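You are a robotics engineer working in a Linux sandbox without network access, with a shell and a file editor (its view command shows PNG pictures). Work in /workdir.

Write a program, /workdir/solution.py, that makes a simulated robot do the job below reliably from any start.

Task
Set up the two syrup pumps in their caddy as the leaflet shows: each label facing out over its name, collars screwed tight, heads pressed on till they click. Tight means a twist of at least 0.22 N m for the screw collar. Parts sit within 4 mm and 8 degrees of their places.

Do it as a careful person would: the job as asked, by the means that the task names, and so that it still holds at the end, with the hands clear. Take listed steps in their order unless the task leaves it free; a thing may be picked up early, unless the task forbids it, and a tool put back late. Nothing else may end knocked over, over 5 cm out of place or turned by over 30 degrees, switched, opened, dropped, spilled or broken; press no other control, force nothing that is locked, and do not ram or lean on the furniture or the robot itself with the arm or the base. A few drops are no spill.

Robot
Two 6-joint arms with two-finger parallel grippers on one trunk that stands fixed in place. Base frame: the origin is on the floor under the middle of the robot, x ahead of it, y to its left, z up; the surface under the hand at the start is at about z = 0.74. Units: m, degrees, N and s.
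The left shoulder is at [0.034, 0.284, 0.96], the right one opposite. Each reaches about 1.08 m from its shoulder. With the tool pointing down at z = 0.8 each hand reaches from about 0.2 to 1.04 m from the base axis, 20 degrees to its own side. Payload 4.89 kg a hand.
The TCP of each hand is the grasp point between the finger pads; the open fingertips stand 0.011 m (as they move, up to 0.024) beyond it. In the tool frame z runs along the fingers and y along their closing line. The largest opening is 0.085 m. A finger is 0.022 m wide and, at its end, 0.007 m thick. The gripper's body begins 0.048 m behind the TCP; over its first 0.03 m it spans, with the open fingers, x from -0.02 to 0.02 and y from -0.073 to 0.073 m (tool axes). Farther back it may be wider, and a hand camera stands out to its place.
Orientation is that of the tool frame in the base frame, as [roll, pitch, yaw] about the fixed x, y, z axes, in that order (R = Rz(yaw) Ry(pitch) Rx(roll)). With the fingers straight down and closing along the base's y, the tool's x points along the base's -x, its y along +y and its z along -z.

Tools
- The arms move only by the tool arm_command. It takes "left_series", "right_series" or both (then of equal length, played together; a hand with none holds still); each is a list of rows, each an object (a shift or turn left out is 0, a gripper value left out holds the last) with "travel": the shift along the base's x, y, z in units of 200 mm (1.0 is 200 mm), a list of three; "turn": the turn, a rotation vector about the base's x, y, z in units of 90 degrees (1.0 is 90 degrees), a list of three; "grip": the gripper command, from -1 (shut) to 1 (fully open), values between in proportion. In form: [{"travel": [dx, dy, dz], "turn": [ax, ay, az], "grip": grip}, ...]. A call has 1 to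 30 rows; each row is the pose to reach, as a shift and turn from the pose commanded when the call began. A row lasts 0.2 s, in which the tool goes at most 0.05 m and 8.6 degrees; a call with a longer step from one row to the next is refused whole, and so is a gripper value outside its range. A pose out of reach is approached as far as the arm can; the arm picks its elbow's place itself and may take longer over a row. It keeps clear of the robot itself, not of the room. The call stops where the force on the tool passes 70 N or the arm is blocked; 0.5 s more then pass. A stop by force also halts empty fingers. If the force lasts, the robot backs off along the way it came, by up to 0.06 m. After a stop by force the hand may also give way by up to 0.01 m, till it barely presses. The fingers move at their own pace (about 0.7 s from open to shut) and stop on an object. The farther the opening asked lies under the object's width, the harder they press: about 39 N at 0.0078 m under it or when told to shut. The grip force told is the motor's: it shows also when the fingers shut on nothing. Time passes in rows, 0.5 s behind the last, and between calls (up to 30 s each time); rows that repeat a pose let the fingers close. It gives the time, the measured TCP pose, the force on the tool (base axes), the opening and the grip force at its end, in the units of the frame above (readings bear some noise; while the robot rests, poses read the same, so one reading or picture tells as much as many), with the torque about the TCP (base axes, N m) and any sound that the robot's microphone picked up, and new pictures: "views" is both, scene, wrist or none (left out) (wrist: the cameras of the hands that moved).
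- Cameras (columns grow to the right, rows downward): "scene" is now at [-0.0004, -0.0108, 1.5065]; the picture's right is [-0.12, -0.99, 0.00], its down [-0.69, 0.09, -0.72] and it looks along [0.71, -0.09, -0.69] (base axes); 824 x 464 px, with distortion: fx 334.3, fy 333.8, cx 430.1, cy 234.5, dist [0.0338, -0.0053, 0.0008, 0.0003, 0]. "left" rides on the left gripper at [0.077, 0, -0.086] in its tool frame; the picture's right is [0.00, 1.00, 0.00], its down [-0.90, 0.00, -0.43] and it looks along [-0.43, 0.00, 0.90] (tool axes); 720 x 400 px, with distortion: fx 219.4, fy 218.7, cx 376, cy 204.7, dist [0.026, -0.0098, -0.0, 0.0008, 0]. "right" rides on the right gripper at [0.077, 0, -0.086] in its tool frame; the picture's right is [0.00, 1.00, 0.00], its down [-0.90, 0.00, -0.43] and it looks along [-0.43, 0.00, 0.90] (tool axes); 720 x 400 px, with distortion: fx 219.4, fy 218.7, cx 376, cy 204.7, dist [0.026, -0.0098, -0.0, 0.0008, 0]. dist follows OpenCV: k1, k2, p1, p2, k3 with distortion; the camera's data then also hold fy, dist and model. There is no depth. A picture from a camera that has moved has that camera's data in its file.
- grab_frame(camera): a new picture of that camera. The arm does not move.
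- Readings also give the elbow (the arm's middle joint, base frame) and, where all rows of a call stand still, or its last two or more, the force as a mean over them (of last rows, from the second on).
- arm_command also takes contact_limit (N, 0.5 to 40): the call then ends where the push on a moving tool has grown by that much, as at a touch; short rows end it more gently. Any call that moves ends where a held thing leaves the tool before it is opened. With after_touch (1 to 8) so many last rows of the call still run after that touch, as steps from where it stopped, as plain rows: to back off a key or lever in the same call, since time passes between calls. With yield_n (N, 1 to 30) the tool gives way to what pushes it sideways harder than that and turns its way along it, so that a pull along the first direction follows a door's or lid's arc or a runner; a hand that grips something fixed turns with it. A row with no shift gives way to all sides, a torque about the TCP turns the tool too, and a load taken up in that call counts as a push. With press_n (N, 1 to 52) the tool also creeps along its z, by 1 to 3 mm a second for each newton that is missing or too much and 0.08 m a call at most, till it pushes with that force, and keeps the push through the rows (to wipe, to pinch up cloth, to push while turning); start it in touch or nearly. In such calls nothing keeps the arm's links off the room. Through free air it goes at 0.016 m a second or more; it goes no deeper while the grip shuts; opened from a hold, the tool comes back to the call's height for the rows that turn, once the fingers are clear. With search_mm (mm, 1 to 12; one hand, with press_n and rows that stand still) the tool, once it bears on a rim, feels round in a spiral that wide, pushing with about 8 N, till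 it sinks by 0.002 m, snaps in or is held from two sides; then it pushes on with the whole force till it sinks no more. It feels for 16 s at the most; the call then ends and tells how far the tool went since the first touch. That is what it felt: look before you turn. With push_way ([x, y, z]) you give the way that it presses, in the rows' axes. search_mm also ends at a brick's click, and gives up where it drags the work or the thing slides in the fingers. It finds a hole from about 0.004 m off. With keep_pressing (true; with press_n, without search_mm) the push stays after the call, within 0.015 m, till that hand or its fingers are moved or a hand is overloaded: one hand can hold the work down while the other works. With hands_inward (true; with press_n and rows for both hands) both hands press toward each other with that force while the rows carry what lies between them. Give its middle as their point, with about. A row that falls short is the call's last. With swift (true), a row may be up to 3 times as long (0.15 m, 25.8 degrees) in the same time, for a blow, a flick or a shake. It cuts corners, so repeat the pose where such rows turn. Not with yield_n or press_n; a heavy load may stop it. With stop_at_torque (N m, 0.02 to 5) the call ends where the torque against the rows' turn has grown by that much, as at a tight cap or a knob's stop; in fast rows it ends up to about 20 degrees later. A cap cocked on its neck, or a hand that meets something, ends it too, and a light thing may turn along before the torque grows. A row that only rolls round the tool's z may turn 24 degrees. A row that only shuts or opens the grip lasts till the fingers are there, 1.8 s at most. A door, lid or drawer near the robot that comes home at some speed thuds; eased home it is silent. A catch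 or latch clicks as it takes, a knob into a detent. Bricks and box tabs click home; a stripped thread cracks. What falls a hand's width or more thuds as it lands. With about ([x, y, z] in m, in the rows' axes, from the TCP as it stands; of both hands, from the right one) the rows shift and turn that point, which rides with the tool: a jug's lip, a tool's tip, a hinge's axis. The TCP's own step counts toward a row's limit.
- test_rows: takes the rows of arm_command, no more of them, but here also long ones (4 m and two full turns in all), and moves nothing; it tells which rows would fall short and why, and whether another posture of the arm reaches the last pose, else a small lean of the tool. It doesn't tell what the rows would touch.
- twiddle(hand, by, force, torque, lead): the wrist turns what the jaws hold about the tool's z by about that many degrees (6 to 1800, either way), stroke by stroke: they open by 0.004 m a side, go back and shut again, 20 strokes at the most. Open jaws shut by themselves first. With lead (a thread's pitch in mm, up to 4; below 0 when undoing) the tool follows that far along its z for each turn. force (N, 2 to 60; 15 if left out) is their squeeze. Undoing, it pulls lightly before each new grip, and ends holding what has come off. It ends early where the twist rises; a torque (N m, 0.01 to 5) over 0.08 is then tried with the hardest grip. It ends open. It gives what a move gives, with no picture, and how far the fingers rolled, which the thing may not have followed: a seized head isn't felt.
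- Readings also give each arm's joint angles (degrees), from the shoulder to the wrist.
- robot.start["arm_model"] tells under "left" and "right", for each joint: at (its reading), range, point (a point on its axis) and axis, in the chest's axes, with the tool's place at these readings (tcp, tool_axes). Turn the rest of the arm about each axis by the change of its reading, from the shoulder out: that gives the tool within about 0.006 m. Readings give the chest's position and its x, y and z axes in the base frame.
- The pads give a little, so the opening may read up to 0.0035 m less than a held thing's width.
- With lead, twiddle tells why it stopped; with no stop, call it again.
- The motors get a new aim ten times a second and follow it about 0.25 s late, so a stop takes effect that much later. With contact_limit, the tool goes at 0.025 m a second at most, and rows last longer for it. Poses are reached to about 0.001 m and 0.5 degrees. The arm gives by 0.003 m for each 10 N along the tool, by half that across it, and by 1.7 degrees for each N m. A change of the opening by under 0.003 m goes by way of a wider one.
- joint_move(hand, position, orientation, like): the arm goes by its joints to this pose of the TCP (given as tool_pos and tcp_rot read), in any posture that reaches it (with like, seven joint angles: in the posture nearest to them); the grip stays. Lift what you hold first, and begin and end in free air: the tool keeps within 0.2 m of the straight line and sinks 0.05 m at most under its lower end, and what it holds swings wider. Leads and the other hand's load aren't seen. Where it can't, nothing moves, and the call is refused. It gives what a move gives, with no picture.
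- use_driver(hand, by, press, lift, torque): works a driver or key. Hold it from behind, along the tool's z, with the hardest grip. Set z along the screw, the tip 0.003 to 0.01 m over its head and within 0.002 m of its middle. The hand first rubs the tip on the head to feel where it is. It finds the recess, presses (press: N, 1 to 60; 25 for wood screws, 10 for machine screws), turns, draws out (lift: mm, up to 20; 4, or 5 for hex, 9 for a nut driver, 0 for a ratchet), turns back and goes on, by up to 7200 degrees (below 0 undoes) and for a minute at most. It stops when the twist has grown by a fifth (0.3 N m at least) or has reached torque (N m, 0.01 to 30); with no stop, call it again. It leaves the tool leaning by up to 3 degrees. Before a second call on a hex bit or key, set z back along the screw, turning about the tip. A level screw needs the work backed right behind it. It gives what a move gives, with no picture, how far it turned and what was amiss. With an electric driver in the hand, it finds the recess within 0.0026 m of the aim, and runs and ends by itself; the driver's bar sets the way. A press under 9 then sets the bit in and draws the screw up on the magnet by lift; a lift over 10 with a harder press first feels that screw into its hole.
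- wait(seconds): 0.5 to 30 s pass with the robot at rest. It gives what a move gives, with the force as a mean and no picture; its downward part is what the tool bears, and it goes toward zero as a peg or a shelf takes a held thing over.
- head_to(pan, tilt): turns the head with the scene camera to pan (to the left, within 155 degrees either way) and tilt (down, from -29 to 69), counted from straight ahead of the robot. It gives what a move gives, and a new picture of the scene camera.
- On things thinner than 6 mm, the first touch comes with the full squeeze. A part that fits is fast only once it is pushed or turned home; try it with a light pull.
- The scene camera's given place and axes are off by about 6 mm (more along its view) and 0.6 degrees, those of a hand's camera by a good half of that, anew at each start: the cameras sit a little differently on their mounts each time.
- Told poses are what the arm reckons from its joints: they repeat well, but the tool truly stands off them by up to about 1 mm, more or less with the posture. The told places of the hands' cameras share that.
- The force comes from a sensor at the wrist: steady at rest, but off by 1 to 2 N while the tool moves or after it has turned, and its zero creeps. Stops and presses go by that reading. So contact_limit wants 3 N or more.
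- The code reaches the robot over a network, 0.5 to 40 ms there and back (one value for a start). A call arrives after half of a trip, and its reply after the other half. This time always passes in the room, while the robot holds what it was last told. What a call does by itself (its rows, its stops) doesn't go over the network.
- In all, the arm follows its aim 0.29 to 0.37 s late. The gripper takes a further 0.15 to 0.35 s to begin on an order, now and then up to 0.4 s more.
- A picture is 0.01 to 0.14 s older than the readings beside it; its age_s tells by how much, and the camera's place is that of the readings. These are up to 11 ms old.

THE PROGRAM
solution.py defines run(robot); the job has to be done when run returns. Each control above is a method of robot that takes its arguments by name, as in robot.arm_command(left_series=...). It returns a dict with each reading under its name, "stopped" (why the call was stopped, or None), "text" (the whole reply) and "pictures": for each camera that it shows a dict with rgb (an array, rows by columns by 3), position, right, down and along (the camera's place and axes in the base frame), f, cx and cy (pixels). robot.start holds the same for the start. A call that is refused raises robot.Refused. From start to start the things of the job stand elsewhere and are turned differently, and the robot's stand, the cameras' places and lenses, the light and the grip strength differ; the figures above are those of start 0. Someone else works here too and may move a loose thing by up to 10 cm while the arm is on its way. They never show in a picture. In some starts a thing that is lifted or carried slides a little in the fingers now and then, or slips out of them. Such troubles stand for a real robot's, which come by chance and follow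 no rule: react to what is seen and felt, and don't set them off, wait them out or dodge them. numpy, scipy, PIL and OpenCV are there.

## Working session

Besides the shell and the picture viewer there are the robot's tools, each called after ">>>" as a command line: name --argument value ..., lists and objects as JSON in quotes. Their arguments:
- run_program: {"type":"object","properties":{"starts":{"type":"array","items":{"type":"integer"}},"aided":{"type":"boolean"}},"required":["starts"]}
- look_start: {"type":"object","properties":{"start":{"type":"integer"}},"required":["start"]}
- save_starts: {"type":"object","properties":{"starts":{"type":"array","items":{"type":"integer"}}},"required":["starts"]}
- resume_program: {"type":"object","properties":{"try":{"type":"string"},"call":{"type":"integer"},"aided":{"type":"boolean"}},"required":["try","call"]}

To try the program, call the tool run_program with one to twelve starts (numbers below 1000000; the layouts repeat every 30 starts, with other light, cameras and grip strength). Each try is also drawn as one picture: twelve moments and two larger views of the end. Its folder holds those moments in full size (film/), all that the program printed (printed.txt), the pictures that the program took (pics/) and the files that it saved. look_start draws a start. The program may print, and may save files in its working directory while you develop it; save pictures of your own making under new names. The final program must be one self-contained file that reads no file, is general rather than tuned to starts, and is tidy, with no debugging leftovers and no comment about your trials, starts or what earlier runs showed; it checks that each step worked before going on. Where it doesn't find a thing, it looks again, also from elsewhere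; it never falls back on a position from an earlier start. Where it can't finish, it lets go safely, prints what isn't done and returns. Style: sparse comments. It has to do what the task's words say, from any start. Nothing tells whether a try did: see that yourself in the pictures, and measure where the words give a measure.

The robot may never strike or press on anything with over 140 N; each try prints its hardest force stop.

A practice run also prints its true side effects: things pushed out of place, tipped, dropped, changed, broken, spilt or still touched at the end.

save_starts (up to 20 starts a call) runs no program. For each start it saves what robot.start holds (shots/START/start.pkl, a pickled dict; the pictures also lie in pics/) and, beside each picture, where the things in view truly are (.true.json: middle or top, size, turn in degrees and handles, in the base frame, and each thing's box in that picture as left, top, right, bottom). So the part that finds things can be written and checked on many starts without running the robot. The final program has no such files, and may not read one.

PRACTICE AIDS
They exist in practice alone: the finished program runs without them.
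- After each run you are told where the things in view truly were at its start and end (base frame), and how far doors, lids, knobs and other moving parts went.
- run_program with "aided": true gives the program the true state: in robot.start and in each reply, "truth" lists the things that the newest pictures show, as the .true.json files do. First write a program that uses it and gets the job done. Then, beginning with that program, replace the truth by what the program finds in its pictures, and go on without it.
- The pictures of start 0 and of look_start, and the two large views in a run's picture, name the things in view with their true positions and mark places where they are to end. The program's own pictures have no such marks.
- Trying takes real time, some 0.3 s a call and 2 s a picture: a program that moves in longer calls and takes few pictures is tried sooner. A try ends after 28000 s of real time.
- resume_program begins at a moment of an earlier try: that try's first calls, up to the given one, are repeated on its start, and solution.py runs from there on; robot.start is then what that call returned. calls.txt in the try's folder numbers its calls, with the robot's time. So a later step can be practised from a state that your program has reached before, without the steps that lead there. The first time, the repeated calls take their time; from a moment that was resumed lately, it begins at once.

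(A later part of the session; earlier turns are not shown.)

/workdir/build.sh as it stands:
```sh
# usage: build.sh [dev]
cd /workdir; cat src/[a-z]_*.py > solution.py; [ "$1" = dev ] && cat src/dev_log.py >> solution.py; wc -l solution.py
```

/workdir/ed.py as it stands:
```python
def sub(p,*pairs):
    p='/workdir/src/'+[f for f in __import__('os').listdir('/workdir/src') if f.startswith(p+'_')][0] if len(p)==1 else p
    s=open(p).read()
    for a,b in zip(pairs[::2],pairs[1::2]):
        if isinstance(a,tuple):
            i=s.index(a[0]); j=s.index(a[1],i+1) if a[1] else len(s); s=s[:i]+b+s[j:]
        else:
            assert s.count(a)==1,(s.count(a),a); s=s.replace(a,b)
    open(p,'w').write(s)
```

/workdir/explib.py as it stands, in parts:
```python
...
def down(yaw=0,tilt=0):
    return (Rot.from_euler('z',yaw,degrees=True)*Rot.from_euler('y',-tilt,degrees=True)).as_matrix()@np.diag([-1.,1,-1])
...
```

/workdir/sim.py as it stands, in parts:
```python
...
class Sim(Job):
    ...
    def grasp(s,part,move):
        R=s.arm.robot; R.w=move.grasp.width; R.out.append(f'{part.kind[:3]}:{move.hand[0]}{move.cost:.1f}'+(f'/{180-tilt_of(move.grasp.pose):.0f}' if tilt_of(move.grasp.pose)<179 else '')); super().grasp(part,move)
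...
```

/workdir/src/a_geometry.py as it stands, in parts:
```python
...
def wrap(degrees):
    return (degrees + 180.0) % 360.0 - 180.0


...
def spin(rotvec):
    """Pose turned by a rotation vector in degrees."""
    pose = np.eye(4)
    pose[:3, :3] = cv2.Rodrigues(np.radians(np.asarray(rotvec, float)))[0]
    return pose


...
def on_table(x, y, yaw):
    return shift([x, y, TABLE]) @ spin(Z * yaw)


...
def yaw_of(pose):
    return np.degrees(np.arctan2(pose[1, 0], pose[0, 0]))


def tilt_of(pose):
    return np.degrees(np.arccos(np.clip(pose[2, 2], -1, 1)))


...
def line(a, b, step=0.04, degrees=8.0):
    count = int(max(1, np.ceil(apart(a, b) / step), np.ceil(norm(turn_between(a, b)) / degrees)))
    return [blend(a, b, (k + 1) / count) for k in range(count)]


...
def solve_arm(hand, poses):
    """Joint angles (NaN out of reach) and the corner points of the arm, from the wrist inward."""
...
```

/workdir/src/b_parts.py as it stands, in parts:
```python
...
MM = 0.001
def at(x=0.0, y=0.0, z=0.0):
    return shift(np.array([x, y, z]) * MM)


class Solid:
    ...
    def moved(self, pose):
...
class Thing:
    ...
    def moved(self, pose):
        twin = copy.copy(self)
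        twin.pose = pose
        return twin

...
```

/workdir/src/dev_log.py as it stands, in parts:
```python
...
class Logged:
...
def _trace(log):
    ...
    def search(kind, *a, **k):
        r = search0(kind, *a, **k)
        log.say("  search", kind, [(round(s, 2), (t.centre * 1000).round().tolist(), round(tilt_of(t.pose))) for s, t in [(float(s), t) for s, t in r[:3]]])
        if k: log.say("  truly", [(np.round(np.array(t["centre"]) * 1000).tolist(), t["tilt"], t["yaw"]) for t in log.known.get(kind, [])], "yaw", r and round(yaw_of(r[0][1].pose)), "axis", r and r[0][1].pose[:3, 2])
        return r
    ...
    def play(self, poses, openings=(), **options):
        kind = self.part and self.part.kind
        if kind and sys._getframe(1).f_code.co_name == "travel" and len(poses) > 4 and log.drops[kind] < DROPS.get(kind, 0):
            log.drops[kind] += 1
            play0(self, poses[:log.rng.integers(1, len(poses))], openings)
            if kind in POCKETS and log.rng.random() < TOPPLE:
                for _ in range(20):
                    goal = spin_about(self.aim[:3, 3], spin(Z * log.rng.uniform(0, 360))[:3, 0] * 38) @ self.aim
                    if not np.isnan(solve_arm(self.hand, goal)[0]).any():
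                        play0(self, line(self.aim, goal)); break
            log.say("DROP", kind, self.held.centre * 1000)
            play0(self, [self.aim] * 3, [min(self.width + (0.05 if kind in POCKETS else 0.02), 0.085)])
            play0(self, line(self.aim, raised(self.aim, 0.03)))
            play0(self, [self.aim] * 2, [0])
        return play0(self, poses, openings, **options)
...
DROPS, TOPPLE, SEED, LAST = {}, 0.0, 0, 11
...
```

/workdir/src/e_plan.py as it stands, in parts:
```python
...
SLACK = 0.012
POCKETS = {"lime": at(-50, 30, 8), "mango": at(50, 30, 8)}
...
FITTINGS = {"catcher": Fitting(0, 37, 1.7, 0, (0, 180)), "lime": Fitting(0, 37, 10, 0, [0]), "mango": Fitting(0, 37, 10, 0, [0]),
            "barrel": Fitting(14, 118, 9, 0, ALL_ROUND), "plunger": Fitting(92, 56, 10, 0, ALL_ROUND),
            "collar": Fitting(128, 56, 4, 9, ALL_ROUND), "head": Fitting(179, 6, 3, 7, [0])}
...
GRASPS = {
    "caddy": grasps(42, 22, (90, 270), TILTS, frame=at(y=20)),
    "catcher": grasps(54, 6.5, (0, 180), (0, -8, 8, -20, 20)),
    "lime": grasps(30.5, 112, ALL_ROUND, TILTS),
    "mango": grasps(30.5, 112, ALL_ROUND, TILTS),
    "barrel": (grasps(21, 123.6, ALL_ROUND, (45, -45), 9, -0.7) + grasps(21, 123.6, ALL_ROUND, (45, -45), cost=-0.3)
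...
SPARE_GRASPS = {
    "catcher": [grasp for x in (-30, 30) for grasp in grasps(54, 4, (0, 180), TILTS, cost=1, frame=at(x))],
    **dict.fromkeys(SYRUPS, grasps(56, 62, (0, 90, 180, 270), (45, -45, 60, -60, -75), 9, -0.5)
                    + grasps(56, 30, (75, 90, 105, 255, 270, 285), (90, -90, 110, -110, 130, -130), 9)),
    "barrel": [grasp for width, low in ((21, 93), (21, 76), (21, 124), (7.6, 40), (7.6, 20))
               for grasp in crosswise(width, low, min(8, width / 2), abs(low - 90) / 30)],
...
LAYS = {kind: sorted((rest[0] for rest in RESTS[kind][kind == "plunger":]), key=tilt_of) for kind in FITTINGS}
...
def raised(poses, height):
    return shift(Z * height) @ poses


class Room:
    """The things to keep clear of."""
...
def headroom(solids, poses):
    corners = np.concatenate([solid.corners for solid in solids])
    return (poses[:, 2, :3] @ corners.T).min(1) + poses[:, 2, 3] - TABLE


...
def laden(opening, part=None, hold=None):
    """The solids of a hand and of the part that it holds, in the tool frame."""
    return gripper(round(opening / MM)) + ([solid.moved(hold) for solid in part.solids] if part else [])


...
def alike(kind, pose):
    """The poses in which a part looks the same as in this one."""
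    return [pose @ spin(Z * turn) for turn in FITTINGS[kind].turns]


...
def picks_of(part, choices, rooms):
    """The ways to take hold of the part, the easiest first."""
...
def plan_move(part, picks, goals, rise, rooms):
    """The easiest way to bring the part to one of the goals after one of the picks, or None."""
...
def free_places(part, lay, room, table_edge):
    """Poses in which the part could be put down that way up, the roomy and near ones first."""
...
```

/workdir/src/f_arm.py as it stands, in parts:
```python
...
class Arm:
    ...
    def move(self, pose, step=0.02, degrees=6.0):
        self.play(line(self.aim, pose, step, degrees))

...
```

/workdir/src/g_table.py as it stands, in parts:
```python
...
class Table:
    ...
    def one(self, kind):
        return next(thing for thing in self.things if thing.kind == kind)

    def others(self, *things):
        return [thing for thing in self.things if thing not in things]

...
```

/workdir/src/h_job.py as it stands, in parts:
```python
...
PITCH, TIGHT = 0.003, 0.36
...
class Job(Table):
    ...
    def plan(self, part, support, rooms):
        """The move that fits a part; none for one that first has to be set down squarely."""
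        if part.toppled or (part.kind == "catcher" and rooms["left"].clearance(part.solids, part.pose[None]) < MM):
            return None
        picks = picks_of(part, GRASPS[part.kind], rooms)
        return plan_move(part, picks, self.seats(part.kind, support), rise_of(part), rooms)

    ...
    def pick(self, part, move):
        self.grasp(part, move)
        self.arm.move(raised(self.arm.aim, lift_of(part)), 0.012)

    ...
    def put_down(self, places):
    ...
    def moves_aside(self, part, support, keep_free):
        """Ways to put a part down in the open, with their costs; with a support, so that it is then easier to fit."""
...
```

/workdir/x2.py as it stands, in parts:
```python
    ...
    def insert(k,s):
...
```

```bash
cd /workdir; export OMP_NUM_THREADS=1 OPENBLAS_NUM_THREADS=1; pkill -f x2.py; python3 - <<'E'
import sys; sys.path.insert(0,'/workdir')
from ed import sub
sub('e','''    cost = np.zeros(len(poses))
    for height in (0, rise''','''    cost = np.where(side_by_side(poses) | (rise == 0), 0, np.inf)
    for height in (0, rise''',
'def strain(','''def side_by_side(poses):
    """Whether the fingers are level enough to pass a part on their way down or up."""
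    return np.abs(poses[:, 2, 1]) < 0.35


def strain(''',
'''    return headroom(laden(grasp.width + SLACK), np.array(poses) @ grasp.pose).max() > 0.0015''',
'''    tools = np.array(poses) @ grasp.pose
    return (side_by_side(tools) & (headroom(laden(grasp.width + SLACK), tools) > 0.0015)).any()''')
E
(python3 sim.py $(seq 0 2 29) > /tmp/o1 2>&1 &  python3 sim.py $(seq 1 2 29) > /tmp/o2 2>&1 ; wait) ; cat /tmp/o1 /tmp/o2 | sed 's/cat:[^ ]* //; s/hea:[lr]0[^ ]* //g; s/plu:[lr]0[^ ]* //g'
```

```text
 0 DRAG30/0 bar:r0.3/80 DOWN85 cad:r0.1 lim:r0.8/30 man:r0.3/15 bar:r0.3/45 bar:r0.7/45 col:r1.1/15 col:l0.5 col:r1.1/15 col:r0.5 336s cpu17
 2 bar:r0.2/90 DOWN85 lim:r0.0 man:r0.3/15 bar:l0.3/45 bar:l0.2/90 DOWN85 bar:l0.3/45 col:r0.2 col:r1.1/15 col:l0.8 DOWN0 369s cpu15
 4 DRAG44/0 cad:l0.0 lim:r0.1 man:r0.9/15 bar:l0.3/45 bar:l1.0/90 DOWN85 bar:l0.3/45 col:r0.3 col:r1.1/15 col:l0.2 344s cpu14
 6 lim:r0.0 man:r0.0 bar:r0.3/45 bar:r2.9/80 DOWN85 bar:r0.3/45 col:r0.2 293s cpu9
 8 lim:l0.0 man:r0.6/30 bar:l0.3/45 bar:l2.9/75 col:l0.2 col:l1.1/15 DOWN0 290s cpu6
10 lim:r0.0 man:r0.3/15 DOWN0 man:r0.3/15 bar:l1.3/45 bar:l0.4/80 DOWN85 bar:l0.3/45 col:r0.2 col:r1.1/15 337s cpu14
12 lim:r0.2 man:r0.1 bar:r0.7/80 DOWN85 bar:r0.3/45 bar:l0.5/80 DOWN85 bar:r0.3/45 col:r0.5 col:r0.2 334s cpu17
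14 lim:r0.1 man:r0.3/15 bar:r0.3/45 bar:l0.4/100 DOWN85 bar:l0.3/45 col:r0.2 col:r1.1/15 296s cpu9
16 lim:r0.3/15 man:r0.0 bar:l4.7/75 bar:l1.0/110 DOWN85 bar:l0.3/45 col:r1.0 col:r0.2 305s cpu9
18 lim:r0.0 man:r0.1 bar:l0.3/45 bar:r2.8/75 col:r0.2 284s cpu7
20 lim:r0.1 man:r0.3/15 bar:l0.4/80 DOWN85 bar:l0.3/45 bar:r0.2/90 DOWN85 bar:l0.3/45 col:r0.3 col:r0.2 320s cpu9
22 lim:r0.0 man:r0.3/15 bar:l0.7/45 bar:r2.9/75 col:r0.2 col:r1.1/15 col:r0.4 295s cpu7
24 lim:r0.1 man:r0.1 bar:r0.3/45 bar:l1.7/45 col:r0.2 282s cpu7
26 lim:r0.1 man:r0.4/15 bar:l0.7/45 bar:l5.0/75 col:r0.2 col:r0.7 283s cpu8
28 lim:r0.3/15 man:r0.2 bar:l0.6/45 bar:l0.2/90 DOWN85 bar:r0.3/45 col:r1.1/15 col:l0.2 col:r1.5/30 col:r0.2 335s cpu9
 1 DOWN0 cat:r1.6 lim:r0.1 man:l0.1 bar:r0.3/45 bar:r0.6/90 DOWN85 bar:r0.3/45 col:r0.2 col:l1.1/15 col:l0.2 344s cpu15
 3 DRAG15/-25 cad:l0.0 lim:r0.3/15 man:r0.3 bar:l4.6/75 bar:l0.4/80 DOWN85 bar:l0.3/45 col:l1.1/15 col:r0.8 col:r0.9 332s cpu13
 5 lim:r0.0 man:r0.3 bar:l3.0/60 bar:l1.3/120 DOWN85 bar:l0.3/45 col:r0.2 col:r0.6 296s cpu15
 7 lim:r0.1 man:r0.1 bar:l0.3/45 bar:l4.7/75 col:r0.2 col:l1.0 298s cpu11
 9 lim:r0.3/15 man:r0.3/15 bar:l4.5/75 bar:l1.0/110 DOWN85 bar:l0.3/45 col:l1.1/15 col:l5.2/45 col:r0.3 352s cpu18
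11 lim:r0.1 man:r0.0 bar:l0.3/45 bar:l0.1/90 DOWN85 bar:l0.3/45 col:r0.2 312s cpu9
13 DRAG30/0 cad:l0.0 lim:r0.2 man:r0.3/15 bar:r2.5/75 bar:r0.2/90 DOWN85 bar:r0.3/45 col:r0.4 col:r1.1/15 col:l0.2 328s cpu8
15 DRAG44/-25 cad:l0.3/15 lim:r0.3/15 DOWN0 lim:l0.3/15 man:r0.8/30 bar:l1.1/120 DOWN85 bar:r0.3/45 bar:l1.3/120 DOWN85 bar:r0.5/45 col:l1.1/15 col:l0.6 col:l1.1/15 389s cpu16
17 FAIL DRAG30/0 cad:r0.0 lim:r0.1 man:r0.0 bar:l3.8/75 bar:l0.7/80 DOWN85 bar:l0.3/45 col:r0.2 [no hand can bring the head to its place] 296s cpu9
19 lim:r0.3/15 man:r0.0 bar:r0.3/45 bar:r0.2/90 DOWN85 bar:r0.3/45 col:r1.1/15 col:r0.2 296s cpu7
21 lim:r0.0 man:l0.1 bar:r1.9/60 bar:l2.8/75 col:r0.2 col:l0.6 295s cpu9
23 lim:l1.8/15 man:l0.3/15 bar:l0.3/45 bar:l0.3/80 DOWN85 bar:r0.3/45 col:r0.2 325s cpu9
25 lim:r0.0 man:r0.0 bar:r0.3/45 bar:r0.6/45 col:r0.2 282s cpu6
27 lim:r0.1 man:r0.1 bar:l2.8/90 DOWN85 bar:l0.3/45 bar:l0.7/120 DOWN85 bar:r0.3/45 col:l0.2 col:r1.1 345s cpu13
29 DRAG44/-25 cad:r0.3/15 lim:r0.3/15 man:r0.5/15 bar:r0.3/45 bar:l0.2/90 DOWN85 bar:r0.3/45 col:r1.1/15 col:r0.5 col:r1.1/15 col:r1.0 325s cpu10
```

```bash
cd /workdir; export OMP_NUM_THREADS=1 OPENBLAS_NUM_THREADS=1; python3 - <<'E'
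import sys; sys.path.insert(0,'/workdir')
from ed import sub
sub('e','''    cost = np.where(side_by_side(poses) | (rise == 0), 0, np.inf)
''','''    cost = sideways(poses) if rise else np.zeros(len(poses))
''',
('def side_by_side','def strain('),'''def sideways(poses):
    """The cost of having one finger over the other, where they should pass a part on their way down."""
    return np.interp(np.abs(poses[:, 2, 1]), (0.3, 0.72), (0, 4), right=np.inf)


''',
'''(side_by_side(tools) & (headroom''','''(np.isfinite(sideways(tools)) & (headroom''')
sub('h','''        arm.move(raised(arm.aim, 0.04), 0.015)
        if 20''','''        arm.play([raised(arm.aim @ at(z=-back), up * MM) for back, up in ((7, 1), (15, 2), (15, 15), (15, 30))])
        if 20''')
E
python3 sim.py 17; bash build.sh dev;  (python3 x2.py plunger,collar,head 0 $(seq 10 29) > /tmp/o1 2>&1 &)
```

```text
17 DRAG30/0 cad:r0.0 cat:r1.6 lim:r0.1 man:r0.0 bar:l3.8/75 bar:l0.7/80 DOWN85 bar:l0.3/45 plu:r0.3 plu:r0.5/15 col:r0.2 hea:r0.1 hea:r4.6/30 DOWN0 hea:r0.3 338s cpu13
2012 solution.py
```

>>> run_program --starts '[90,91,93,99,105,106,107,119]' --aided true

```text
start 90: the program ran to its end; ended at 815 s after 380 calls; force stops 0; side effects: none; picture: runs/019_start90/film.png
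truly, at the start (base frame, m): syrup caddy middle [0.853, -0.049, 0.762], turned -78.0 degrees; drip catcher middle [0.734, -0.336, 0.748], turned -3.0 degrees; lime syrup bottle middle [0.992, -0.167, 0.806], turned 23.0 degrees; pump barrel middle [0.809, 0.098, 0.753], turned -25.0 degrees; pump plunger middle [0.732, 0.15, 0.792], turned -78.0 degrees; mango syrup bottle middle [0.739, -0.437, 0.806], turned -13.0 degrees; pump barrel middle [0.645, -0.098, 0.75], turned -153.0 degrees; pump plunger middle [0.672, 0.136, 0.792], turned -78.0 degrees; screw collar middle [0.979, -0.342, 0.756], turned -91.0 degrees; pump head middle [0.672, -0.001, 0.752], turned 107.0 degrees; screw collar middle [0.791, -0.194, 0.756], turned 99.0 degrees; pump head middle [0.85, -0.258, 0.752], turned 175.0 degrees; red tape gun middle [0.824, 0.369, 0.769], turned 10.0 degrees; coffee press middle [0.705, -0.525, 0.757], turned -90.0 degrees; drying stand middle [0.763, 0.156, 0.803], turned -78.0 degrees; blue brewing cup middle [0.82, -0.525, 0.77], turned -90.0 degrees
truly, at the end (base frame, m): syrup caddy middle [0.832, -0.033, 0.762], turned -77.0 degrees; drip catcher middle [0.804, -0.041, 0.756], turned -77.0 degrees; lime syrup bottle middle [0.852, 0.022, 0.814], turned -83.0 degrees; pump barrel middle [0.851, 0.023, 0.829], turned 79.0 degrees; pump plunger middle [0.874, -0.075, 0.886], turned -87.0 degrees; mango syrup bottle middle [0.874, -0.075, 0.814], turned -83.0 degrees; pump barrel middle [0.874, -0.075, 0.829], turned 139.0 degrees; pump plunger middle [0.851, 0.023, 0.886], turned -88.0 degrees; screw collar middle [0.852, 0.022, 0.883], turned -163.0 degrees; pump head middle [0.851, -0.08, 0.932], turned -78.0 degrees; screw collar middle [0.874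, -0.075, 0.883], turned 82.0 degrees; pump head middle [0.829, 0.017, 0.933], turned -77.0 degrees
truly, parts that move: brown carton right bottom flap turns from 90 (shut) to 0 (open) degrees: -0 at the start, -0 to -0 on the way, -0 at the end; brown carton back bottom flap turns from 90 (shut) to 0 (open) degrees: 0 at the start, 0 to 0 on the way, 0 at the end; brown carton right wall turns from 90 (shut) to 0 (open) degrees: 2 at the start, 2 to 2 on the way, 2 at the end; brown carton back top flap turns from 90 (shut) to 0 (open) degrees: 0 at the start, 0 to 0 on the way, 0 at the end; brown carton right top flap turns from 90 (shut) to 0 (open) degrees: -0 at the start, -0 to -0 on the way, -0 at the end

start 91: the program ran to its end; ended at 792 s after 376 calls; force stops 0; side effects: none; picture: runs/019_start91/film.png
truly, at the start (base frame, m): syrup caddy middle [0.806, 0.049, 0.762], turned 13.0 degrees; drip catcher middle [0.84, -0.112, 0.748], turned -177.0 degrees; lime syrup bottle middle [0.864, -0.196, 0.806], turned 173.0 degrees; pump barrel middle [0.614, 0.238, 0.753], turned -94.0 degrees; pump plunger middle [0.726, 0.212, 0.792], turned -83.0 degrees; mango syrup bottle middle [0.592, -0.162, 0.806], turned -149.0 degrees; pump barrel middle [0.583, -0.023, 0.75], turned 79.0 degrees; pump plunger middle [0.664, 0.205, 0.792], turned -83.0 degrees; screw collar middle [0.651, -0.003, 0.756], turned 103.0 degrees; pump head middle [0.641, -0.269, 0.752], turned 18.0 degrees; screw collar middle [0.754, -0.242, 0.756], turned 22.0 degrees; pump head middle [0.876, -0.31, 0.752], turned -137.0 degrees; drying stand middle [0.756, 0.216, 0.803], turned -83.0 degrees; coffee press middle [0.605, -0.475, 0.757], turned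 -90.0 degrees; blue brewing cup middle [0.72, -0.475, 0.77], turned -90.0 degrees; coffee glass middle [0.84, -0.475, 0.783], turned -90.0 degrees
truly, at the end (base frame, m): syrup caddy middle [0.806, 0.049, 0.762], turned 13.0 degrees; drip catcher middle [0.813, 0.021, 0.756], turned -168.0 degrees; lime syrup bottle middle [0.75, 0.068, 0.814], turned 7.0 degrees; pump barrel middle [0.75, 0.069, 0.829], turned -172.0 degrees; pump plunger middle [0.751, 0.068, 0.886], turned -91.0 degrees; mango syrup bottle middle [0.848, 0.09, 0.814], turned 7.0 degrees; pump barrel middle [0.848, 0.09, 0.829], turned 77.0 degrees; pump plunger middle [0.848, 0.09, 0.886], turned -90.0 degrees; screw collar middle [0.75, 0.068, 0.883], turned 86.0 degrees; pump head middle [0.756, 0.046, 0.932], turned 13.0 degrees; screw collar middle [0.848, 0.09, 0.883], turned 2.0 degrees; pump head middle [0.852, 0.067, 0.932], turned 12.0 degrees; red filter lid middle [0.61, -0.57, 0.753], turned -90.0 degrees; brown carton back bottom flap middle [0.606, 0.65, 0.751], turned to 0.0 degrees (shut 90.0, open 0.0); brown carton right bottom flap middle [0.61, 0.62, 0.744], turned to -0.0 degrees (shut 90.0, open 0.0); coffee press middle [0.605, -0.475, 0.757], turned -90.0 degrees
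truly, parts that move: brown carton back bottom flap turns from 90 (shut) to 0 (open) degrees: 0 at the start, 0 to 0 on the way, 0 at the end; brown carton right bottom flap turns from 90 (shut) to 0 (open) degrees: -0 at the start, -0 to -0 on the way, -0 at the end; brown carton back top flap turns from 90 (shut) to 0 (open) degrees: 0 at the start, 0 to 0 on the way, 0 at the end; brown carton right wall turns from 90 (shut) to 0 (open) degrees: 2 at the start, 2 to 2 on the way, 2 at the end; brown carton right top flap turns from 90 (shut) to 0 (open) degrees: -0 at the start, -0 to -0 on the way, -0 at the end

start 93: the program ran to its end; ended at 773 s after 374 calls; force stops 0; side effects: none; picture: runs/019_start93/film.png
truly, at the start (base frame, m): syrup caddy middle [0.859, 0.039, 0.762], turned 151.0 degrees; drip catcher middle [0.652, 0.123, 0.748], turned -41.0 degrees; lime syrup bottle middle [0.813, -0.128, 0.806], turned -100.0 degrees; pump barrel middle [0.925, 0.299, 0.753], turned 136.0 degrees; pump plunger middle [0.847, 0.257, 0.792], turned -98.0 degrees; mango syrup bottle middle [0.697, -0.221, 0.806], turned -62.0 degrees; pump barrel middle [0.852, 0.299, 0.753], turned 139.0 degrees; pump plunger middle [0.785, 0.265, 0.792], turned -98.0 degrees; screw collar middle [0.588, -0.248, 0.756], turned -72.0 degrees; pump head middle [0.744, -0.315, 0.752], turned 86.0 degrees; screw collar middle [0.903, -0.246, 0.756], turned 100.0 degrees; pump head middle [0.826, -0.284, 0.752], turned 7.0 degrees; red tape gun middle [0.774, 0.469, 0.769], turned 10.0 degrees; drying stand middle [0.878, 0.253, 0.803], turned -98.0 degrees; coffee press middle [0.655, -0.425, 0.757], turned -90.0 degrees; blue brewing cup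 middle [0.77, -0.425, 0.77], turned -90.0 degrees
truly, at the end (base frame, m): syrup caddy middle [0.846, 0.045, 0.762], turned 127.0 degrees; drip catcher middle [0.869, 0.064, 0.756], turned -53.0 degrees; lime syrup bottle middle [0.851, -0.014, 0.814], turned 122.0 degrees; pump barrel middle [0.851, -0.014, 0.829], turned 123.0 degrees; pump plunger middle [0.792, 0.067, 0.886], turned -111.0 degrees; mango syrup bottle middle [0.791, 0.066, 0.814], turned 122.0 degrees; pump barrel middle [0.791, 0.067, 0.829], turned 108.0 degrees; pump plunger middle [0.851, -0.014, 0.886], turned -110.0 degrees; screw collar middle [0.791, 0.066, 0.883], turned -98.0 degrees; pump head middle [0.869, 0.001, 0.932], turned 128.0 degrees; screw collar middle [0.851, -0.014, 0.883], turned 91.0 degrees; pump head middle [0.81, 0.081, 0.932], turned 128.0 degrees; red filter lid middle [0.66, -0.52, 0.753], turned -90.0 degrees; gold filter saucer middle [0.675, -0.629, 0.751], turned -82.0 degrees; brown carton right bottom flap middle [0.66, 0.67, 0.744], turned to -0.0 degrees (shut 90.0, open 0.0); brown carton back bottom flap middle [0.656, 0.7, 0.751], turned to 0.0 degrees (shut 90.0, open 0.0)
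truly, parts that move: brown carton right bottom flap turns from 90 (shut) to 0 (open) degrees: -0 at the start, -0 to -0 on the way, -0 at the end; brown carton back bottom flap turns from 90 (shut) to 0 (open) degrees: 0 at the start, 0 to 0 on the way, 0 at the end; brown carton right wall turns from 90 (shut) to 0 (open) degrees: 2 at the start, 2 to 2 on the way, 2 at the end; brown carton right top flap turns from 90 (shut) to 0 (open) degrees: -0 at the start, -0 to -0 on the way, -0 at the end; brown carton back top flap turns from 90 (shut) to 0 (open) degrees: 0 at the start, 0 to 0 on the way, 0 at the end

start 99: the program ran to its end; ended at 877 s after 376 calls; force stops 0; side effects: none; picture: runs/019_start99/film.png
truly, at the start (base frame, m): syrup caddy middle [0.839, -0.03, 0.762], turned -90.0 degrees; drip catcher middle [0.669, 0.049, 0.748], turned -26.0 degrees; lime syrup bottle middle [0.927, -0.195, 0.806], turned 174.0 degrees; pump barrel middle [0.823, 0.259, 0.753], turned 155.0 degrees; pump plunger middle [0.764, 0.19, 0.792], turned -90.0 degrees; mango syrup bottle middle [0.801, -0.208, 0.806], turned 136.0 degrees; pump barrel middle [0.98, 0.114, 0.75], turned 45.0 degrees; pump plunger middle [0.702, 0.19, 0.792], turned -90.0 degrees; screw collar middle [0.949, 0.048, 0.756], turned 14.0 degrees; pump head middle [0.617, -0.39, 0.752], turned 16.0 degrees; screw collar middle [0.691, -0.094, 0.756], turned 130.0 degrees; pump head middle [0.692, -0.175, 0.752], turned 86.0 degrees; drying stand middle [0.795, 0.19, 0.803], turned -90.0 degrees; coffee press middle [0.655, -0.475, 0.757], turned -90.0 degrees
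truly, at the end (base frame, m): syrup caddy middle [0.839, -0.03, 0.762], turned -90.0 degrees; drip catcher middle [0.809, -0.03, 0.756], turned -90.0 degrees; lime syrup bottle middle [0.87, 0.02, 0.814], turned -95.0 degrees; pump barrel middle [0.87, 0.019, 0.829], turned 100.0 degrees; pump plunger middle [0.87, 0.019, 0.886], turned -94.0 degrees; mango syrup bottle middle [0.87, -0.08, 0.814], turned -95.0 degrees; pump barrel middle [0.871, -0.08, 0.829], turned -23.0 degrees; pump plunger middle [0.871, -0.08, 0.886], turned -92.0 degrees; screw collar middle [0.87, -0.08, 0.883], turned 17.0 degrees; pump head middle [0.848, -0.079, 0.932], turned -91.0 degrees; screw collar middle [0.87, 0.02, 0.883], turned 117.0 degrees; pump head middle [0.847, 0.019, 0.932], turned -90.0 degrees; red filter lid middle [0.66, -0.57, 0.753], turned -90.0 degrees; brown carton back bottom flap middle [0.656, 0.65, 0.751], turned to 0.0 degrees (shut 90.0, open 0.0); brown carton right bottom flap middle [0.66, 0.62, 0.744], turned to -0.0 degrees (shut 90.0, open 0.0); coffee press middle [0.655, -0.475, 0.757], turned -90.0 degrees
truly, parts that move: brown carton back bottom flap turns from 90 (shut) to 0 (open) degrees: 0 at the start, 0 to 0 on the way, 0 at the end; brown carton right bottom flap turns from 90 (shut) to 0 (open) degrees: -0 at the start, -0 to -0 on the way, -0 at the end; brown carton back top flap turns from 90 (shut) to 0 (open) degrees: 0 at the start, 0 to 0 on the way, 0 at the end; brown carton right wall turns from 90 (shut) to 0 (open) degrees: 2 at the start, 2 to 2 on the way, 2 at the end; brown carton right top flap turns from 90 (shut) to 0 (open) degrees: -0 at the start, -0 to -0 on the way, -0 at the end
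the head is not where it was

start 105: the program ran to its end; ended at 834 s after 373 calls; force stops 0; side effects: none; picture: runs/019_start105/film.png
truly, at the start (base frame, m): syrup caddy middle [0.898, 0.081, 0.762], turned -75.0 degrees; drip catcher middle [0.725, 0.095, 0.748], turned 73.0 degrees; lime syrup bottle middle [0.967, -0.281, 0.806], turned 66.0 degrees; pump barrel middle [0.68, 0.331, 0.75], turned 100.0 degrees; pump plunger middle [0.764, 0.24, 0.792], turned -90.0 degrees; mango syrup bottle middle [0.955, -0.166, 0.806], turned 120.0 degrees; pump barrel middle [0.925, 0.308, 0.75], turned 14.0 degrees; pump plunger middle [0.702, 0.24, 0.792], turned -90.0 degrees; screw collar middle [0.629, -0.029, 0.756], turned 128.0 degrees; pump head middle [0.841, -0.171, 0.752], turned -65.0 degrees; screw collar middle [0.759, -0.176, 0.756], turned 5.0 degrees; pump head middle [0.767, -0.252, 0.752], turned -71.0 degrees; red tape gun middle [0.774, 0.469, 0.769], turned 10.0 degrees; drying stand middle [0.795, 0.24, 0.803], turned -90.0 degrees; coffee press middle [0.655, -0.425, 0.757], turned -90.0 degrees; brown carton right bottom flap middle [0.66, 0.67, 0.744], turned to -0.0 degrees (shut 90.0, open 0.0)
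truly, at the end (base frame, m): syrup caddy middle [0.856, 0.082, 0.762], turned -99.0 degrees; drip catcher middle [0.827, 0.087, 0.756], turned 81.0 degrees; lime syrup bottle middle [0.895, 0.126, 0.814], turned -104.0 degrees; pump barrel middle [0.895, 0.126, 0.829], turned 107.0 degrees; pump plunger middle [0.895, 0.126, 0.886], turned -90.0 degrees; mango syrup bottle middle [0.879, 0.028, 0.814], turned -104.0 degrees; pump barrel middle [0.88, 0.027, 0.829], turned 120.0 degrees; pump plunger middle [0.88, 0.027, 0.886], turned -58.0 degrees; screw collar middle [0.895, 0.126, 0.883], turned 61.0 degrees; pump head middle [0.857, 0.031, 0.932], turned -99.0 degrees; screw collar middle [0.879, 0.028, 0.883], turned -14.0 degrees; pump head middle [0.873, 0.13, 0.933], turned -100.0 degrees; red filter lid middle [0.66, -0.52, 0.753], turned -90.0 degrees; gold filter saucer middle [0.675, -0.629, 0.751], turned -82.0 degrees; brown carton right bottom flap middle [0.66, 0.67, 0.744], turned to -0.0 degrees (shut 90.0, open 0.0); brown carton back bottom flap middle [0.656, 0.7, 0.751], turned to 0.0 degrees (shut 90.0, open 0.0)
truly, parts that move: brown carton right bottom flap turns from 90 (shut) to 0 (open) degrees: -0 at the start, -0 to -0 on the way, -0 at the end; brown carton back bottom flap turns from 90 (shut) to 0 (open) degrees: 0 at the start, 0 to 0 on the way, 0 at the end; brown carton back top flap turns from 90 (shut) to 0 (open) degrees: 0 at the start, 0 to 0 on the way, 0 at the end; brown carton right wall turns from 90 (shut) to 0 (open) degrees: 2 at the start, 2 to 2 on the way, 2 at the end; brown carton right top flap turns from 90 (shut) to 0 (open) degrees: -0 at the start, -0 to -0 on the way, -0 at the end

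start 106: the program ran to its end; ended at 723 s after 344 calls; force stops 0; side effects: none; picture: runs/019_start106/film.png
truly, at the start (base frame, m): syrup caddy middle [0.806, -0.028, 0.762], turned -173.0 degrees; drip catcher middle [0.619, 0.029, 0.748], turned 84.0 degrees; lime syrup bottle middle [0.927, -0.307, 0.806], turned 169.0 degrees; pump barrel middle [0.93, 0.168, 0.75], turned 161.0 degrees; pump plunger middle [0.687, 0.185, 0.792], turned -89.0 degrees; mango syrup bottle middle [0.89, -0.212, 0.806], turned -146.0 degrees; pump barrel middle [0.792, 0.278, 0.75], turned 11.0 degrees; pump plunger middle [0.625, 0.184, 0.792], turned -89.0 degrees; screw collar middle [0.561, -0.271, 0.756], turned 69.0 degrees; pump head middle [0.56, -0.175, 0.752], turned 177.0 degrees; screw collar middle [0.662, -0.147, 0.756], turned 30.0 degrees; pump head middle [0.77, -0.206, 0.752], turned -97.0 degrees; blue brewing cup middle [0.72, -0.475, 0.77], turned -90.0 degrees; drying stand middle [0.718, 0.186, 0.803], turned -89.0 degrees; coffee press middle [0.605, -0.475, 0.757], turned -90.0 degrees; coffee glass middle [0.84, -0.475, 0.783], turned -90.0 degrees
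truly, at the end (base frame, m): syrup caddy middle [0.806, -0.028, 0.762], turned -173.0 degrees; drip catcher middle [0.802, 0.001, 0.756], turned 7.0 degrees; lime syrup bottle middle [0.86, -0.053, 0.814], turned -178.0 degrees; pump barrel middle [0.86, -0.053, 0.829], turned 122.0 degrees; pump plunger middle [0.86, -0.053, 0.886], turned -102.0 degrees; mango syrup bottle middle [0.76, -0.065, 0.814], turned -178.0 degrees; pump barrel middle [0.76, -0.065, 0.829], turned 2.0 degrees; pump plunger middle [0.761, -0.065, 0.886], turned -102.0 degrees; screw collar middle [0.86, -0.053, 0.883], turned 59.0 degrees; pump head middle [0.857, -0.03, 0.932], turned -173.0 degrees; screw collar middle [0.76, -0.065, 0.883], turned 21.0 degrees; pump head middle [0.758, -0.042, 0.932], turned -173.0 degrees; red filter lid middle [0.61, -0.57, 0.753], turned -90.0 degrees; brown carton back bottom flap middle [0.606, 0.65, 0.751], turned to 0.0 degrees (shut 90.0, open 0.0); brown carton right bottom flap middle [0.61, 0.62, 0.744], turned to -0.0 degrees (shut 90.0, open 0.0); coffee press middle [0.605, -0.475, 0.757], turned -90.0 degrees
truly, parts that move: brown carton back bottom flap turns from 90 (shut) to 0 (open) degrees: 0 at the start, 0 to 0 on the way, 0 at the end; brown carton right bottom flap turns from 90 (shut) to 0 (open) degrees: -0 at the start, -0 to -0 on the way, -0 at the end; brown carton back top flap turns from 90 (shut) to 0 (open) degrees: 0 at the start, 0 to 0 on the way, 0 at the end; brown carton right wall turns from 90 (shut) to 0 (open) degrees: 2 at the start, 2 to 2 on the way, 2 at the end; brown carton right top flap turns from 90 (shut) to 0 (open) degrees: -0 at the start, -0 to -0 on the way, -0 at the end

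start 107: the program ran to its end; ended at 759 s after 355 calls; force stops 0; side effects: none; picture: runs/019_start107/film.png
truly, at the start (base frame, m): syrup caddy middle [0.891, -0.091, 0.762], turned 82.0 degrees; drip catcher middle [0.698, -0.023, 0.748], turned -141.0 degrees; lime syrup bottle middle [0.792, -0.389, 0.806], turned -85.0 degrees; pump barrel middle [0.789, 0.241, 0.753], turned -132.0 degrees; pump plunger middle [0.735, 0.188, 0.792], turned -76.0 degrees; mango syrup bottle middle [0.868, -0.296, 0.806], turned 78.0 degrees; pump barrel middle [0.781, 0.089, 0.75], turned 93.0 degrees; pump plunger middle [0.675, 0.174, 0.792], turned -76.0 degrees; screw collar middle [0.755, -0.244, 0.756], turned -73.0 degrees; pump head middle [1.076, -0.202, 0.752], turned 8.0 degrees; screw collar middle [0.677, -0.145, 0.756], turned -150.0 degrees; pump head middle [0.657, -0.34, 0.752], turned -111.0 degrees; coffee press middle [0.655, -0.475, 0.757], turned -90.0 degrees; blue brewing cup middle [0.77, -0.475, 0.77], turned -90.0 degrees; coffee glass middle [0.89, -0.475, 0.783], turned -90.0 degrees; red filter lid middle [0.66, -0.57, 0.753], turned -90.0 degrees
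truly, at the end (base frame, m): syrup caddy middle [0.864, -0.092, 0.762], turned 82.0 degrees; drip catcher middle [0.894, -0.096, 0.756], turned -98.0 degrees; lime syrup bottle middle [0.826, -0.137, 0.814], turned 77.0 degrees; pump barrel middle [0.827, -0.136, 0.829], turned 105.0 degrees; pump plunger middle [0.841, -0.038, 0.886], turned -89.0 degrees; mango syrup bottle middle [0.84, -0.038, 0.814], turned 77.0 degrees; pump barrel middle [0.841, -0.038, 0.829], turned 139.0 degrees; screw collar middle [0.826, -0.137, 0.883], turned -82.0 degrees; pump head middle [0.863, -0.041, 0.932], turned 82.0 degrees; screw collar middle [0.84, -0.038, 0.883], turned -171.0 degrees; pump head middle [0.85, -0.139, 0.932], turned 82.0 degrees; red filter lid middle [0.66, -0.57, 0.753], turned -90.0 degrees; brown carton back bottom flap middle [0.656, 0.65, 0.751], turned to 0.0 degrees (shut 90.0, open 0.0); brown carton right bottom flap middle [0.66, 0.62, 0.744], turned to -0.0 degrees (shut 90.0, open 0.0); coffee press middle [0.655, -0.475, 0.757], turned -90.0 degrees; gold filter saucer middle [0.675, -0.679, 0.751], turned -82.0 degrees
truly, parts that move: brown carton back bottom flap turns from 90 (shut) to 0 (open) degrees: 0 at the start, 0 to 0 on the way, 0 at the end; brown carton right bottom flap turns from 90 (shut) to 0 (open) degrees: -0 at the start, -0 to -0 on the way, -0 at the end; brown carton back top flap turns from 90 (shut) to 0 (open) degrees: 0 at the start, 0 to 0 on the way, 0 at the end; brown carton right wall turns from 90 (shut) to 0 (open) degrees: 2 at the start, 2 to 2 on the way, 2 at the end; brown carton right top flap turns from 90 (shut) to 0 (open) degrees: -0 at the start, -0 to -0 on the way, -0 at the end

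start 119: the program ran to its end; ended at 987 s after 501 calls; force stops 0; side effects: none; picture: runs/019_start119/film.png
truly, at the start (base frame, m): syrup caddy middle [0.876, -0.044, 0.762], turned -37.0 degrees; drip catcher middle [0.664, -0.121, 0.748], turned -61.0 degrees; lime syrup bottle middle [0.892, -0.275, 0.806], turned -51.0 degrees; pump barrel middle [0.864, 0.258, 0.75], turned 90.0 degrees; pump plunger middle [0.793, 0.129, 0.792], turned -85.0 degrees; mango syrup bottle middle [0.998, -0.347, 0.806], turned 22.0 degrees; pump barrel middle [0.757, 0.194, 0.75], turned -99.0 degrees; pump plunger middle [0.731, 0.123, 0.792], turned -85.0 degrees; screw collar middle [0.673, 0.024, 0.756], turned 3.0 degrees; pump head middle [0.748, -0.254, 0.752], turned 93.0 degrees; screw collar middle [0.8, -0.356, 0.756], turned -53.0 degrees; pump head middle [0.642, -0.273, 0.752], turned -8.0 degrees; blue brewing cup middle [0.77, -0.525, 0.77], turned -90.0 degrees; coffee press middle [0.655, -0.525, 0.757], turned -90.0 degrees; coffee glass middle [0.89, -0.525, 0.783], turned -90.0 degrees; coffee press middle [0.775, -0.62, 0.757], turned -90.0 degrees
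truly, at the end (base frame, m): syrup caddy middle [0.836, -0.059, 0.762], turned -59.0 degrees; drip catcher middle [0.81, -0.074, 0.756], turned -59.0 degrees; lime syrup bottle middle [0.837, 0.0, 0.814], turned -65.0 degrees; pump barrel middle [0.889, -0.086, 0.829], turned 70.0 degrees; pump plunger middle [0.837, -0.001, 0.886], turned -87.0 degrees; mango syrup bottle middle [0.888, -0.086, 0.814], turned -65.0 degrees; pump barrel middle [0.837, 0.0, 0.829], turned 177.0 degrees; pump plunger middle [0.889, -0.086, 0.886], turned -89.0 degrees; screw collar middle [0.837, 0.0, 0.883], turned -10.0 degrees; pump head middle [0.869, -0.098, 0.933], turned -59.0 degrees; screw collar middle [0.888, -0.086, 0.883], turned -74.0 degrees; pump head middle [0.817, -0.012, 0.931], turned -60.0 degrees; brown carton back bottom flap middle [0.656, 0.6, 0.751], turned to 0.0 degrees (shut 90.0, open 0.0); coffee press middle [0.655, -0.525, 0.757], turned -90.0 degrees; brown carton right bottom flap middle [0.66, 0.57, 0.744], turned to -0.0 degrees (shut 90.0, open 0.0); red filter lid middle [0.66, -0.62, 0.753], turned -90.0 degrees
truly, parts that move: brown carton back bottom flap turns from 90 (shut) to 0 (open) degrees: 0 at the start, 0 to 0 on the way, 0 at the end; brown carton right bottom flap turns from 90 (shut) to 0 (open) degrees: -0 at the start, -0 to -0 on the way, -0 at the end; brown carton right wall turns from 90 (shut) to 0 (open) degrees: 2 at the start, 2 to 2 on the way, 2 at the end; brown carton back top flap turns from 90 (shut) to 0 (open) degrees: 0 at the start, 0 to 0 on the way, 0 at the end; brown carton right top flap turns from 90 (shut) to 0 (open) degrees: -0 at the start, -0 to -0 on the way, -0 at the end
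```

```bash
cd /workdir; cat > digest.py <<'E'
import glob,re,sys
for f in sorted(glob.glob(f'runs/{sys.argv[1]}*/trace.txt')):
    out=[]; T=lambda l: float(re.search(r'T \[(.*?)\]',l).group(1).split(',')[2]); prev=''
    taps=strokes=firm=0; cur=None
    def flush():
        global taps,strokes,firm,cur
        if cur and taps>1: out.append(f'{cur}:taps{taps}')
        if strokes: out.append(f'screw{strokes}/{firm}/{tq:.2f}')
        taps=strokes=firm=0; cur=None
    tq=0
    for l in open(f):
        w=l.split()
        if w[1]=='ADVANCE' or w[1]=='END': flush()
        if w[1]=='INSERT': cur=w[2]
        if 'lower/feel' in l and 'TOUCH' in l.replace('the force on the tool','TOUCH'): taps+=1
        if 'screw/regrip' in l:
            strokes+=1; firm+=float(re.search(r' g \S+ (\S+)',l).group(1))>25
        if 'screw/grip' in l: tq=T(prev)-T(l)
        if w[1]=='TROUBLE': out.append(f'[{w[0]} '+' '.join(w[3:7])+']')
        if w[1]=='DROP': out.append('DROP')
        if w[1]=='PUT_DOWN': out.append('down')
        if w[1]=='END': out.append(' '.join(w[2:]))
        if '  . ' in l: prev=l
    print(f.split('/')[1][9:],' '.join(out))
E
python3 digest.py 019; cat /tmp/o1 | cut -c1-120
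```

```text
105 down down screw11/1/0.38 screw11/1/0.39 t=833.6 cpu=52
106 down screw11/0/0.42 screw11/0/0.39 t=723.0 cpu=50
107 collar:taps5 screw11/1/0.38 screw11/1/0.41 down t=759.0 cpu=49
119 down screw12/3/0.37 screw18/4/0.41 t=987.1 cpu=54
90 down catcher:taps3 collar:taps3 screw11/1/0.37 screw11/1/0.38 t=815.3 cpu=59
91 down catcher:taps3 down screw11/1/0.44 screw11/1/0.42 t=792.1 cpu=52
93 catcher:taps4 screw12/2/0.32 screw11/1/0.49 t=773.3 cpu=46
99 down screw11/0/0.43 screw11/0/0.34 [343 head is not where] t=877.4 cpu=73
10 plunger DROP90 plu:l4.4/60 cpu12
10 collar DROP90 col:r1.4/30 col:r1.1/15 cpu14
10 head DROP90 hea:l0.9/50 DOWN32 hea:l0.3/15 cpu15
11 plunger DROP90 plu:r0.4 plu:r2.7/60 cpu8
11 collar DROP0 col:r0.2 cpu9
11 head DROP0 hea:r0.1 cpu10
12 plunger DROP90 plu:l2.3/60 cpu14
12 collar DROP0 col:r1.1/15 col:r0.2 cpu15
12 head DROP180 hea:r0.1/180 DOWN180 hea:r1.5/120 DOWN90 hea:r0.9/50 DOWN32 hea:r0.0 cpu24
13 plunger DROP90 plu:l4.8/60 cpu6
13 collar DROP90 col:r1.3/125 DOWN90 col:r1.4/30 col:l0.2 cpu9
13 head DROP90 hea:r0.9/50 DOWN32 hea:l0.1 cpu10
14 plunger DROP90 plu:r0.3 plu:r1.9/45 cpu13
14 collar DROP90 col:r0.2 col:r1.5/45 col:r1.1/15 cpu10
14 head DROP90 hea:r0.1 hea:r1.1/60 DOWN32 hea:r0.3/15 cpu11
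15 plunger DROP90 plu:r2.3/45 cpu12
15 collar DROP90 col:r1.8/115 DOWN90 col:r1.5/45 col:l1.1/15 cpu33
15 head DROP90 hea:r1.3/120 DOWN90 hea:r1.1/60 DOWN32 hea:l0.5/15 cpu71
16 plunger DROP90 plu:l0.3/90 DOWN90 plu:l1.9/45 cpu18
16 collar DROP180 col:r1.3/125 DOWN90 col:r1.9/30 col:l0.2 cpu10
16 head DROP90 hea:r3.0/50 DOWN32 hea:r0.1 cpu10
17 plunger DROP90 plu:l0.6/100 DOWN90 plu:l1.9/45 cpu9
17 collar DROP90 col:r0.8/135 DOWN90 col:r1.4/30 col:r0.2 cpu11
17 head DROP90 hea:r4.8/76 DOWN32 hea:r0.3 cpu14
18 plunger DROP90 plu:l0.3/90 DOWN90 plu:l1.9/45 cpu7
18 collar FAIL DROP180 col:l1.3/125 DOWN90 col:r1.2/125 DOWN90 col:r1.2/125 DOWN90 col:r1.2/125 DOWN90 col:r1.2/125 DOWN
18 head DROP180 hea:r2.8/130 DOWN90 hea:r0.9/50 DOWN32 hea:r0.1 cpu11
19 plunger DROP90 plu:r1.9/45 cpu6
19 collar DROP180 col:r0.9/155 DOWN90 col:r1.5/45 col:r0.2 cpu10
19 head DROP180 hea:r2.2/120 DOWN90 hea:r0.9/50 DOWN32 hea:r0.0 cpu10
20 plunger DROP90 plu:l0.4/100 DOWN90 plu:l1.9/45 cpu10
20 collar DROP0 col:r0.2 cpu9
20 head DROP180 hea:r1.6/120 DOWN90 hea:r1.7/60 DOWN32 hea:r0.1 cpu12
21 plunger DROP90 plu:r0.3 plu:r0.7/110 DOWN90 plu:l1.9/45 cpu8
21 collar DROP90 col:r0.2 col:r1.5/45 col:l0.2 cpu8
21 head DROP90 hea:r0.1 hea:r0.9/50 DOWN32 hea:l0.3 cpu11
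22 plunger DROP90 plu:l4.1/60 cpu4
22 collar DROP180 col:r1.2/125 DOWN90 col:r1.4/30 col:r0.4 cpu8
22 head DROP180 hea:r1.4/120 DOWN90 hea:l0.9/50 DOWN32 hea:r0.3/15 cpu9
23 plunger DROP90 plu:r0.3 plu:r3.1/45 cpu9
23 collar DROP90 col:r0.2 col:l1.7/45 col:r0.2 cpu10
23 head DROP90 hea:r0.2 hea:r0.9/50 DOWN32 hea:r0.1 cpu10
24 plunger DROP90 plu:r0.3 plu:r4.6/60 cpu6
24 collar DROP0 col:r0.2 cpu6
24 head DROP180 hea:r0.1 hea:r2.8/130 DOWN90 hea:r5.2/75 DOWN32 hea:r0.0 cpu9
25 plunger DROP90 plu:r0.5/90 DOWN90 plu:r1.9/45 cpu5
25 collar DROP0 col:r0.2 cpu5
25 head DROP0 hea:r0.8 cpu6
26 plunger DROP90 plu:r1.9/110 DOWN90 plu:r1.9/45 cpu7
26 collar DROP180 col:r1.3/125 DOWN90 col:r1.5/45 col:r0.2 cpu8
26 head DROP180 hea:r1.7/120 DOWN90 hea:r0.9/50 DOWN32 hea:r0.3/15 cpu9
27 plunger DROP90 plu:l0.3 plu:l2.6/60 cpu10
27 collar DROP90 col:r1.2 col:l1.8/30 col:r0.2 cpu13
27 head DROP90 hea:r0.4 hea:r0.9/50 DOWN32 hea:r0.0 cpu13
28 plunger DROP90 plu:r1.9/45 cpu6
28 collar DROP90 col:l1.7/115 DOWN90 col:r1.5/45 col:r0.2 cpu13
28 head DROP90 hea:r1.6/50 DOWN32 hea:r0.2 cpu12
29 plunger DROP90 plu:l4.8/45 cpu6
29 collar DROP0 col:r1.1/15 col:r1.0 cpu11
29 head DROP0 hea:r0.3/15 cpu10
```

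```bash
cd /workdir; export OMP_NUM_THREADS=1 OPENBLAS_NUM_THREADS=1; python3 - <<'E'
import sys; sys.path.insert(0,'/workdir')
from ed import sub
sub('e',('def clears_table','def picks_of'),'''def grasps_for(kind, lay):
    """The grasps with which a part can be put down that way up."""
    poses = np.array(alike(kind, on_table(0, 0, 0) @ lay))
    return [grasp for grasp in GRASPS[kind] + SPARE_GRASPS[kind]
            if any(np.isfinite(sideways(poses @ grasp.pose))
                   & (headroom(laden(grasp.width + SLACK), poses @ grasp.pose) > 0.0015))]


''')
sub('h',('    def moves_aside','    def set_aside'),'''    def moves_aside(self, part, lay, support, keep_free):
        """Moves that put a part down in the open that way up; with a support, so that it can go on from there."""
        rooms, room = self.rooms(part), Room(self.others(part) + self.clutter + list(keep_free))
        picks = picks_of(part, grasps_for(part.kind, lay), rooms)[:60]
        righting = [grasp for better in LAYS[part.kind] if tilt_of(better) < tilt_of(lay) - 45
                    for grasp in grasps_for(part.kind, better)]
        for place in free_places(part, lay, room, self.edge)[:40] if picks else []:
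            onward = move = plan_move(part, picks, alike(part.kind, place), 0.04, rooms)
            if move and support and righting:
                onward = next(iter(picks_of(part.moved(place), righting, rooms)), None)
            elif move and support and not tipped(lay):
                onward = self.plan(part.moved(place), support, rooms)
            if onward:
                yield move._replace(cost=move.cost + onward.cost)

''',
('        moves = self.moves_aside(part, support, keep_free)','    def uncover'),
'''        best, *others = LAYS[part.kind]
        for lay in [best] + [lay for lay in others if tilt_of(lay) < tilt_of(part.pose) + 25]:
            moves = list(itertools.islice(self.moves_aside(part, lay, support, keep_free), 8))
            if moves:
                move = moves[np.argmin([move.cost + 0.03 * rank for rank, move in enumerate(moves)])]
                self.pick(part, move)
                self.put_down([move.goal])
                return True
        return False

''','if 20 < tilt_of(place) < 50:','if tipped(place):',
'''        part.pose, part.home = home, kind in ("collar", "head")''','''        part.pose, part.home = home, kind in ("collar", "head")''',
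'''        turn = wrap(yaw_of(self.one(support).pose) - yaw_of(caddy.pose)) / 2
        seat = caddy.pose @ self.pockets[support] @ at(z=FITTINGS[kind].height) @ spin(Z * turn)
''','''        seat = caddy.pose @ self.pockets[support] @ at(z=FITTINGS[kind].height) @ spin(-Z * POCKET_PLAY / 2)
''','PITCH, TIGHT = 0.003, 0.36\n','PITCH, TIGHT = 0.003, 0.36\nPOCKET_PLAY = 5  # degrees by which a bottle turns along with its collar\n')
sub('e','def raised(','''def tipped(pose):
    return 20 < tilt_of(pose) < 50


def raised(''')
E
python3 x2.py collar,head 0 18 15;  for f in runs/01[4-9]*/trace.txt; do grep "take/grip" $f | head -1 | awk '{printf "%s ", $NF}'; done
```

```text
18 collar DROP180 col:r2.6/125 DOWN90 col:l1.4/30 col:r0.2 cpu12
18 head DROP180 hea:r3.6/130 DOWN90 hea:r1.7/50 DOWN32 hea:r0.1 cpu15
15 collar DROP90 col:r3.5/115 DOWN90 col:r1.5/45 col:l1.1/15 cpu20
15 head DROP90 hea:r2.2/120 DOWN90 hea:r1.8/50 DOWN32 hea:l0.3/15 cpu22
31.6 26.8 30.6 26.2 24.2 32.1 26.5 24.8 37.9 44.9 30.5 26.3 41.5 30.3 22.3 38.3 39.0 26.5 24.2 33.4 45.1 40.8 27.7 22.0 41.2 41.9 41.6 41.8 25.7 31.6 38.7 40.5 24.5 30.5 25.5 29.9 33.2 39.7 23.9 
```

```bash
cd /workdir; python3 - <<'E'
import sys; sys.path.insert(0,'/workdir')
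from ed import sub
sub('/workdir/src/dev_log.py','{}, 0.0','dict(plunger=1, collar=1, head=1), 0.9',
"            if kind in POCKETS and log.rng.random() < TOPPLE:\n","            if kind in ('head', 'collar') and log.rng.random() < TOPPLE:\n",
"[:3, 0] * 38) @ self.aim\n                    if not np.isnan(solve_arm(self.hand, goal)[0]).any():",
"[:3, 0] * 55) @ self.aim\n                    if np.isfinite(strain(self.hand, np.array(line(self.aim, goal)), 0, 0.06, sys._getframe(1).f_locals['self'].room(self.hand))).all():",
"log.rng.integers(1, len(poses))","log.rng.integers(2, max(3, len(poses) * 2 // 3))")
E
bash build.sh dev
```

```text
2017 solution.py
```

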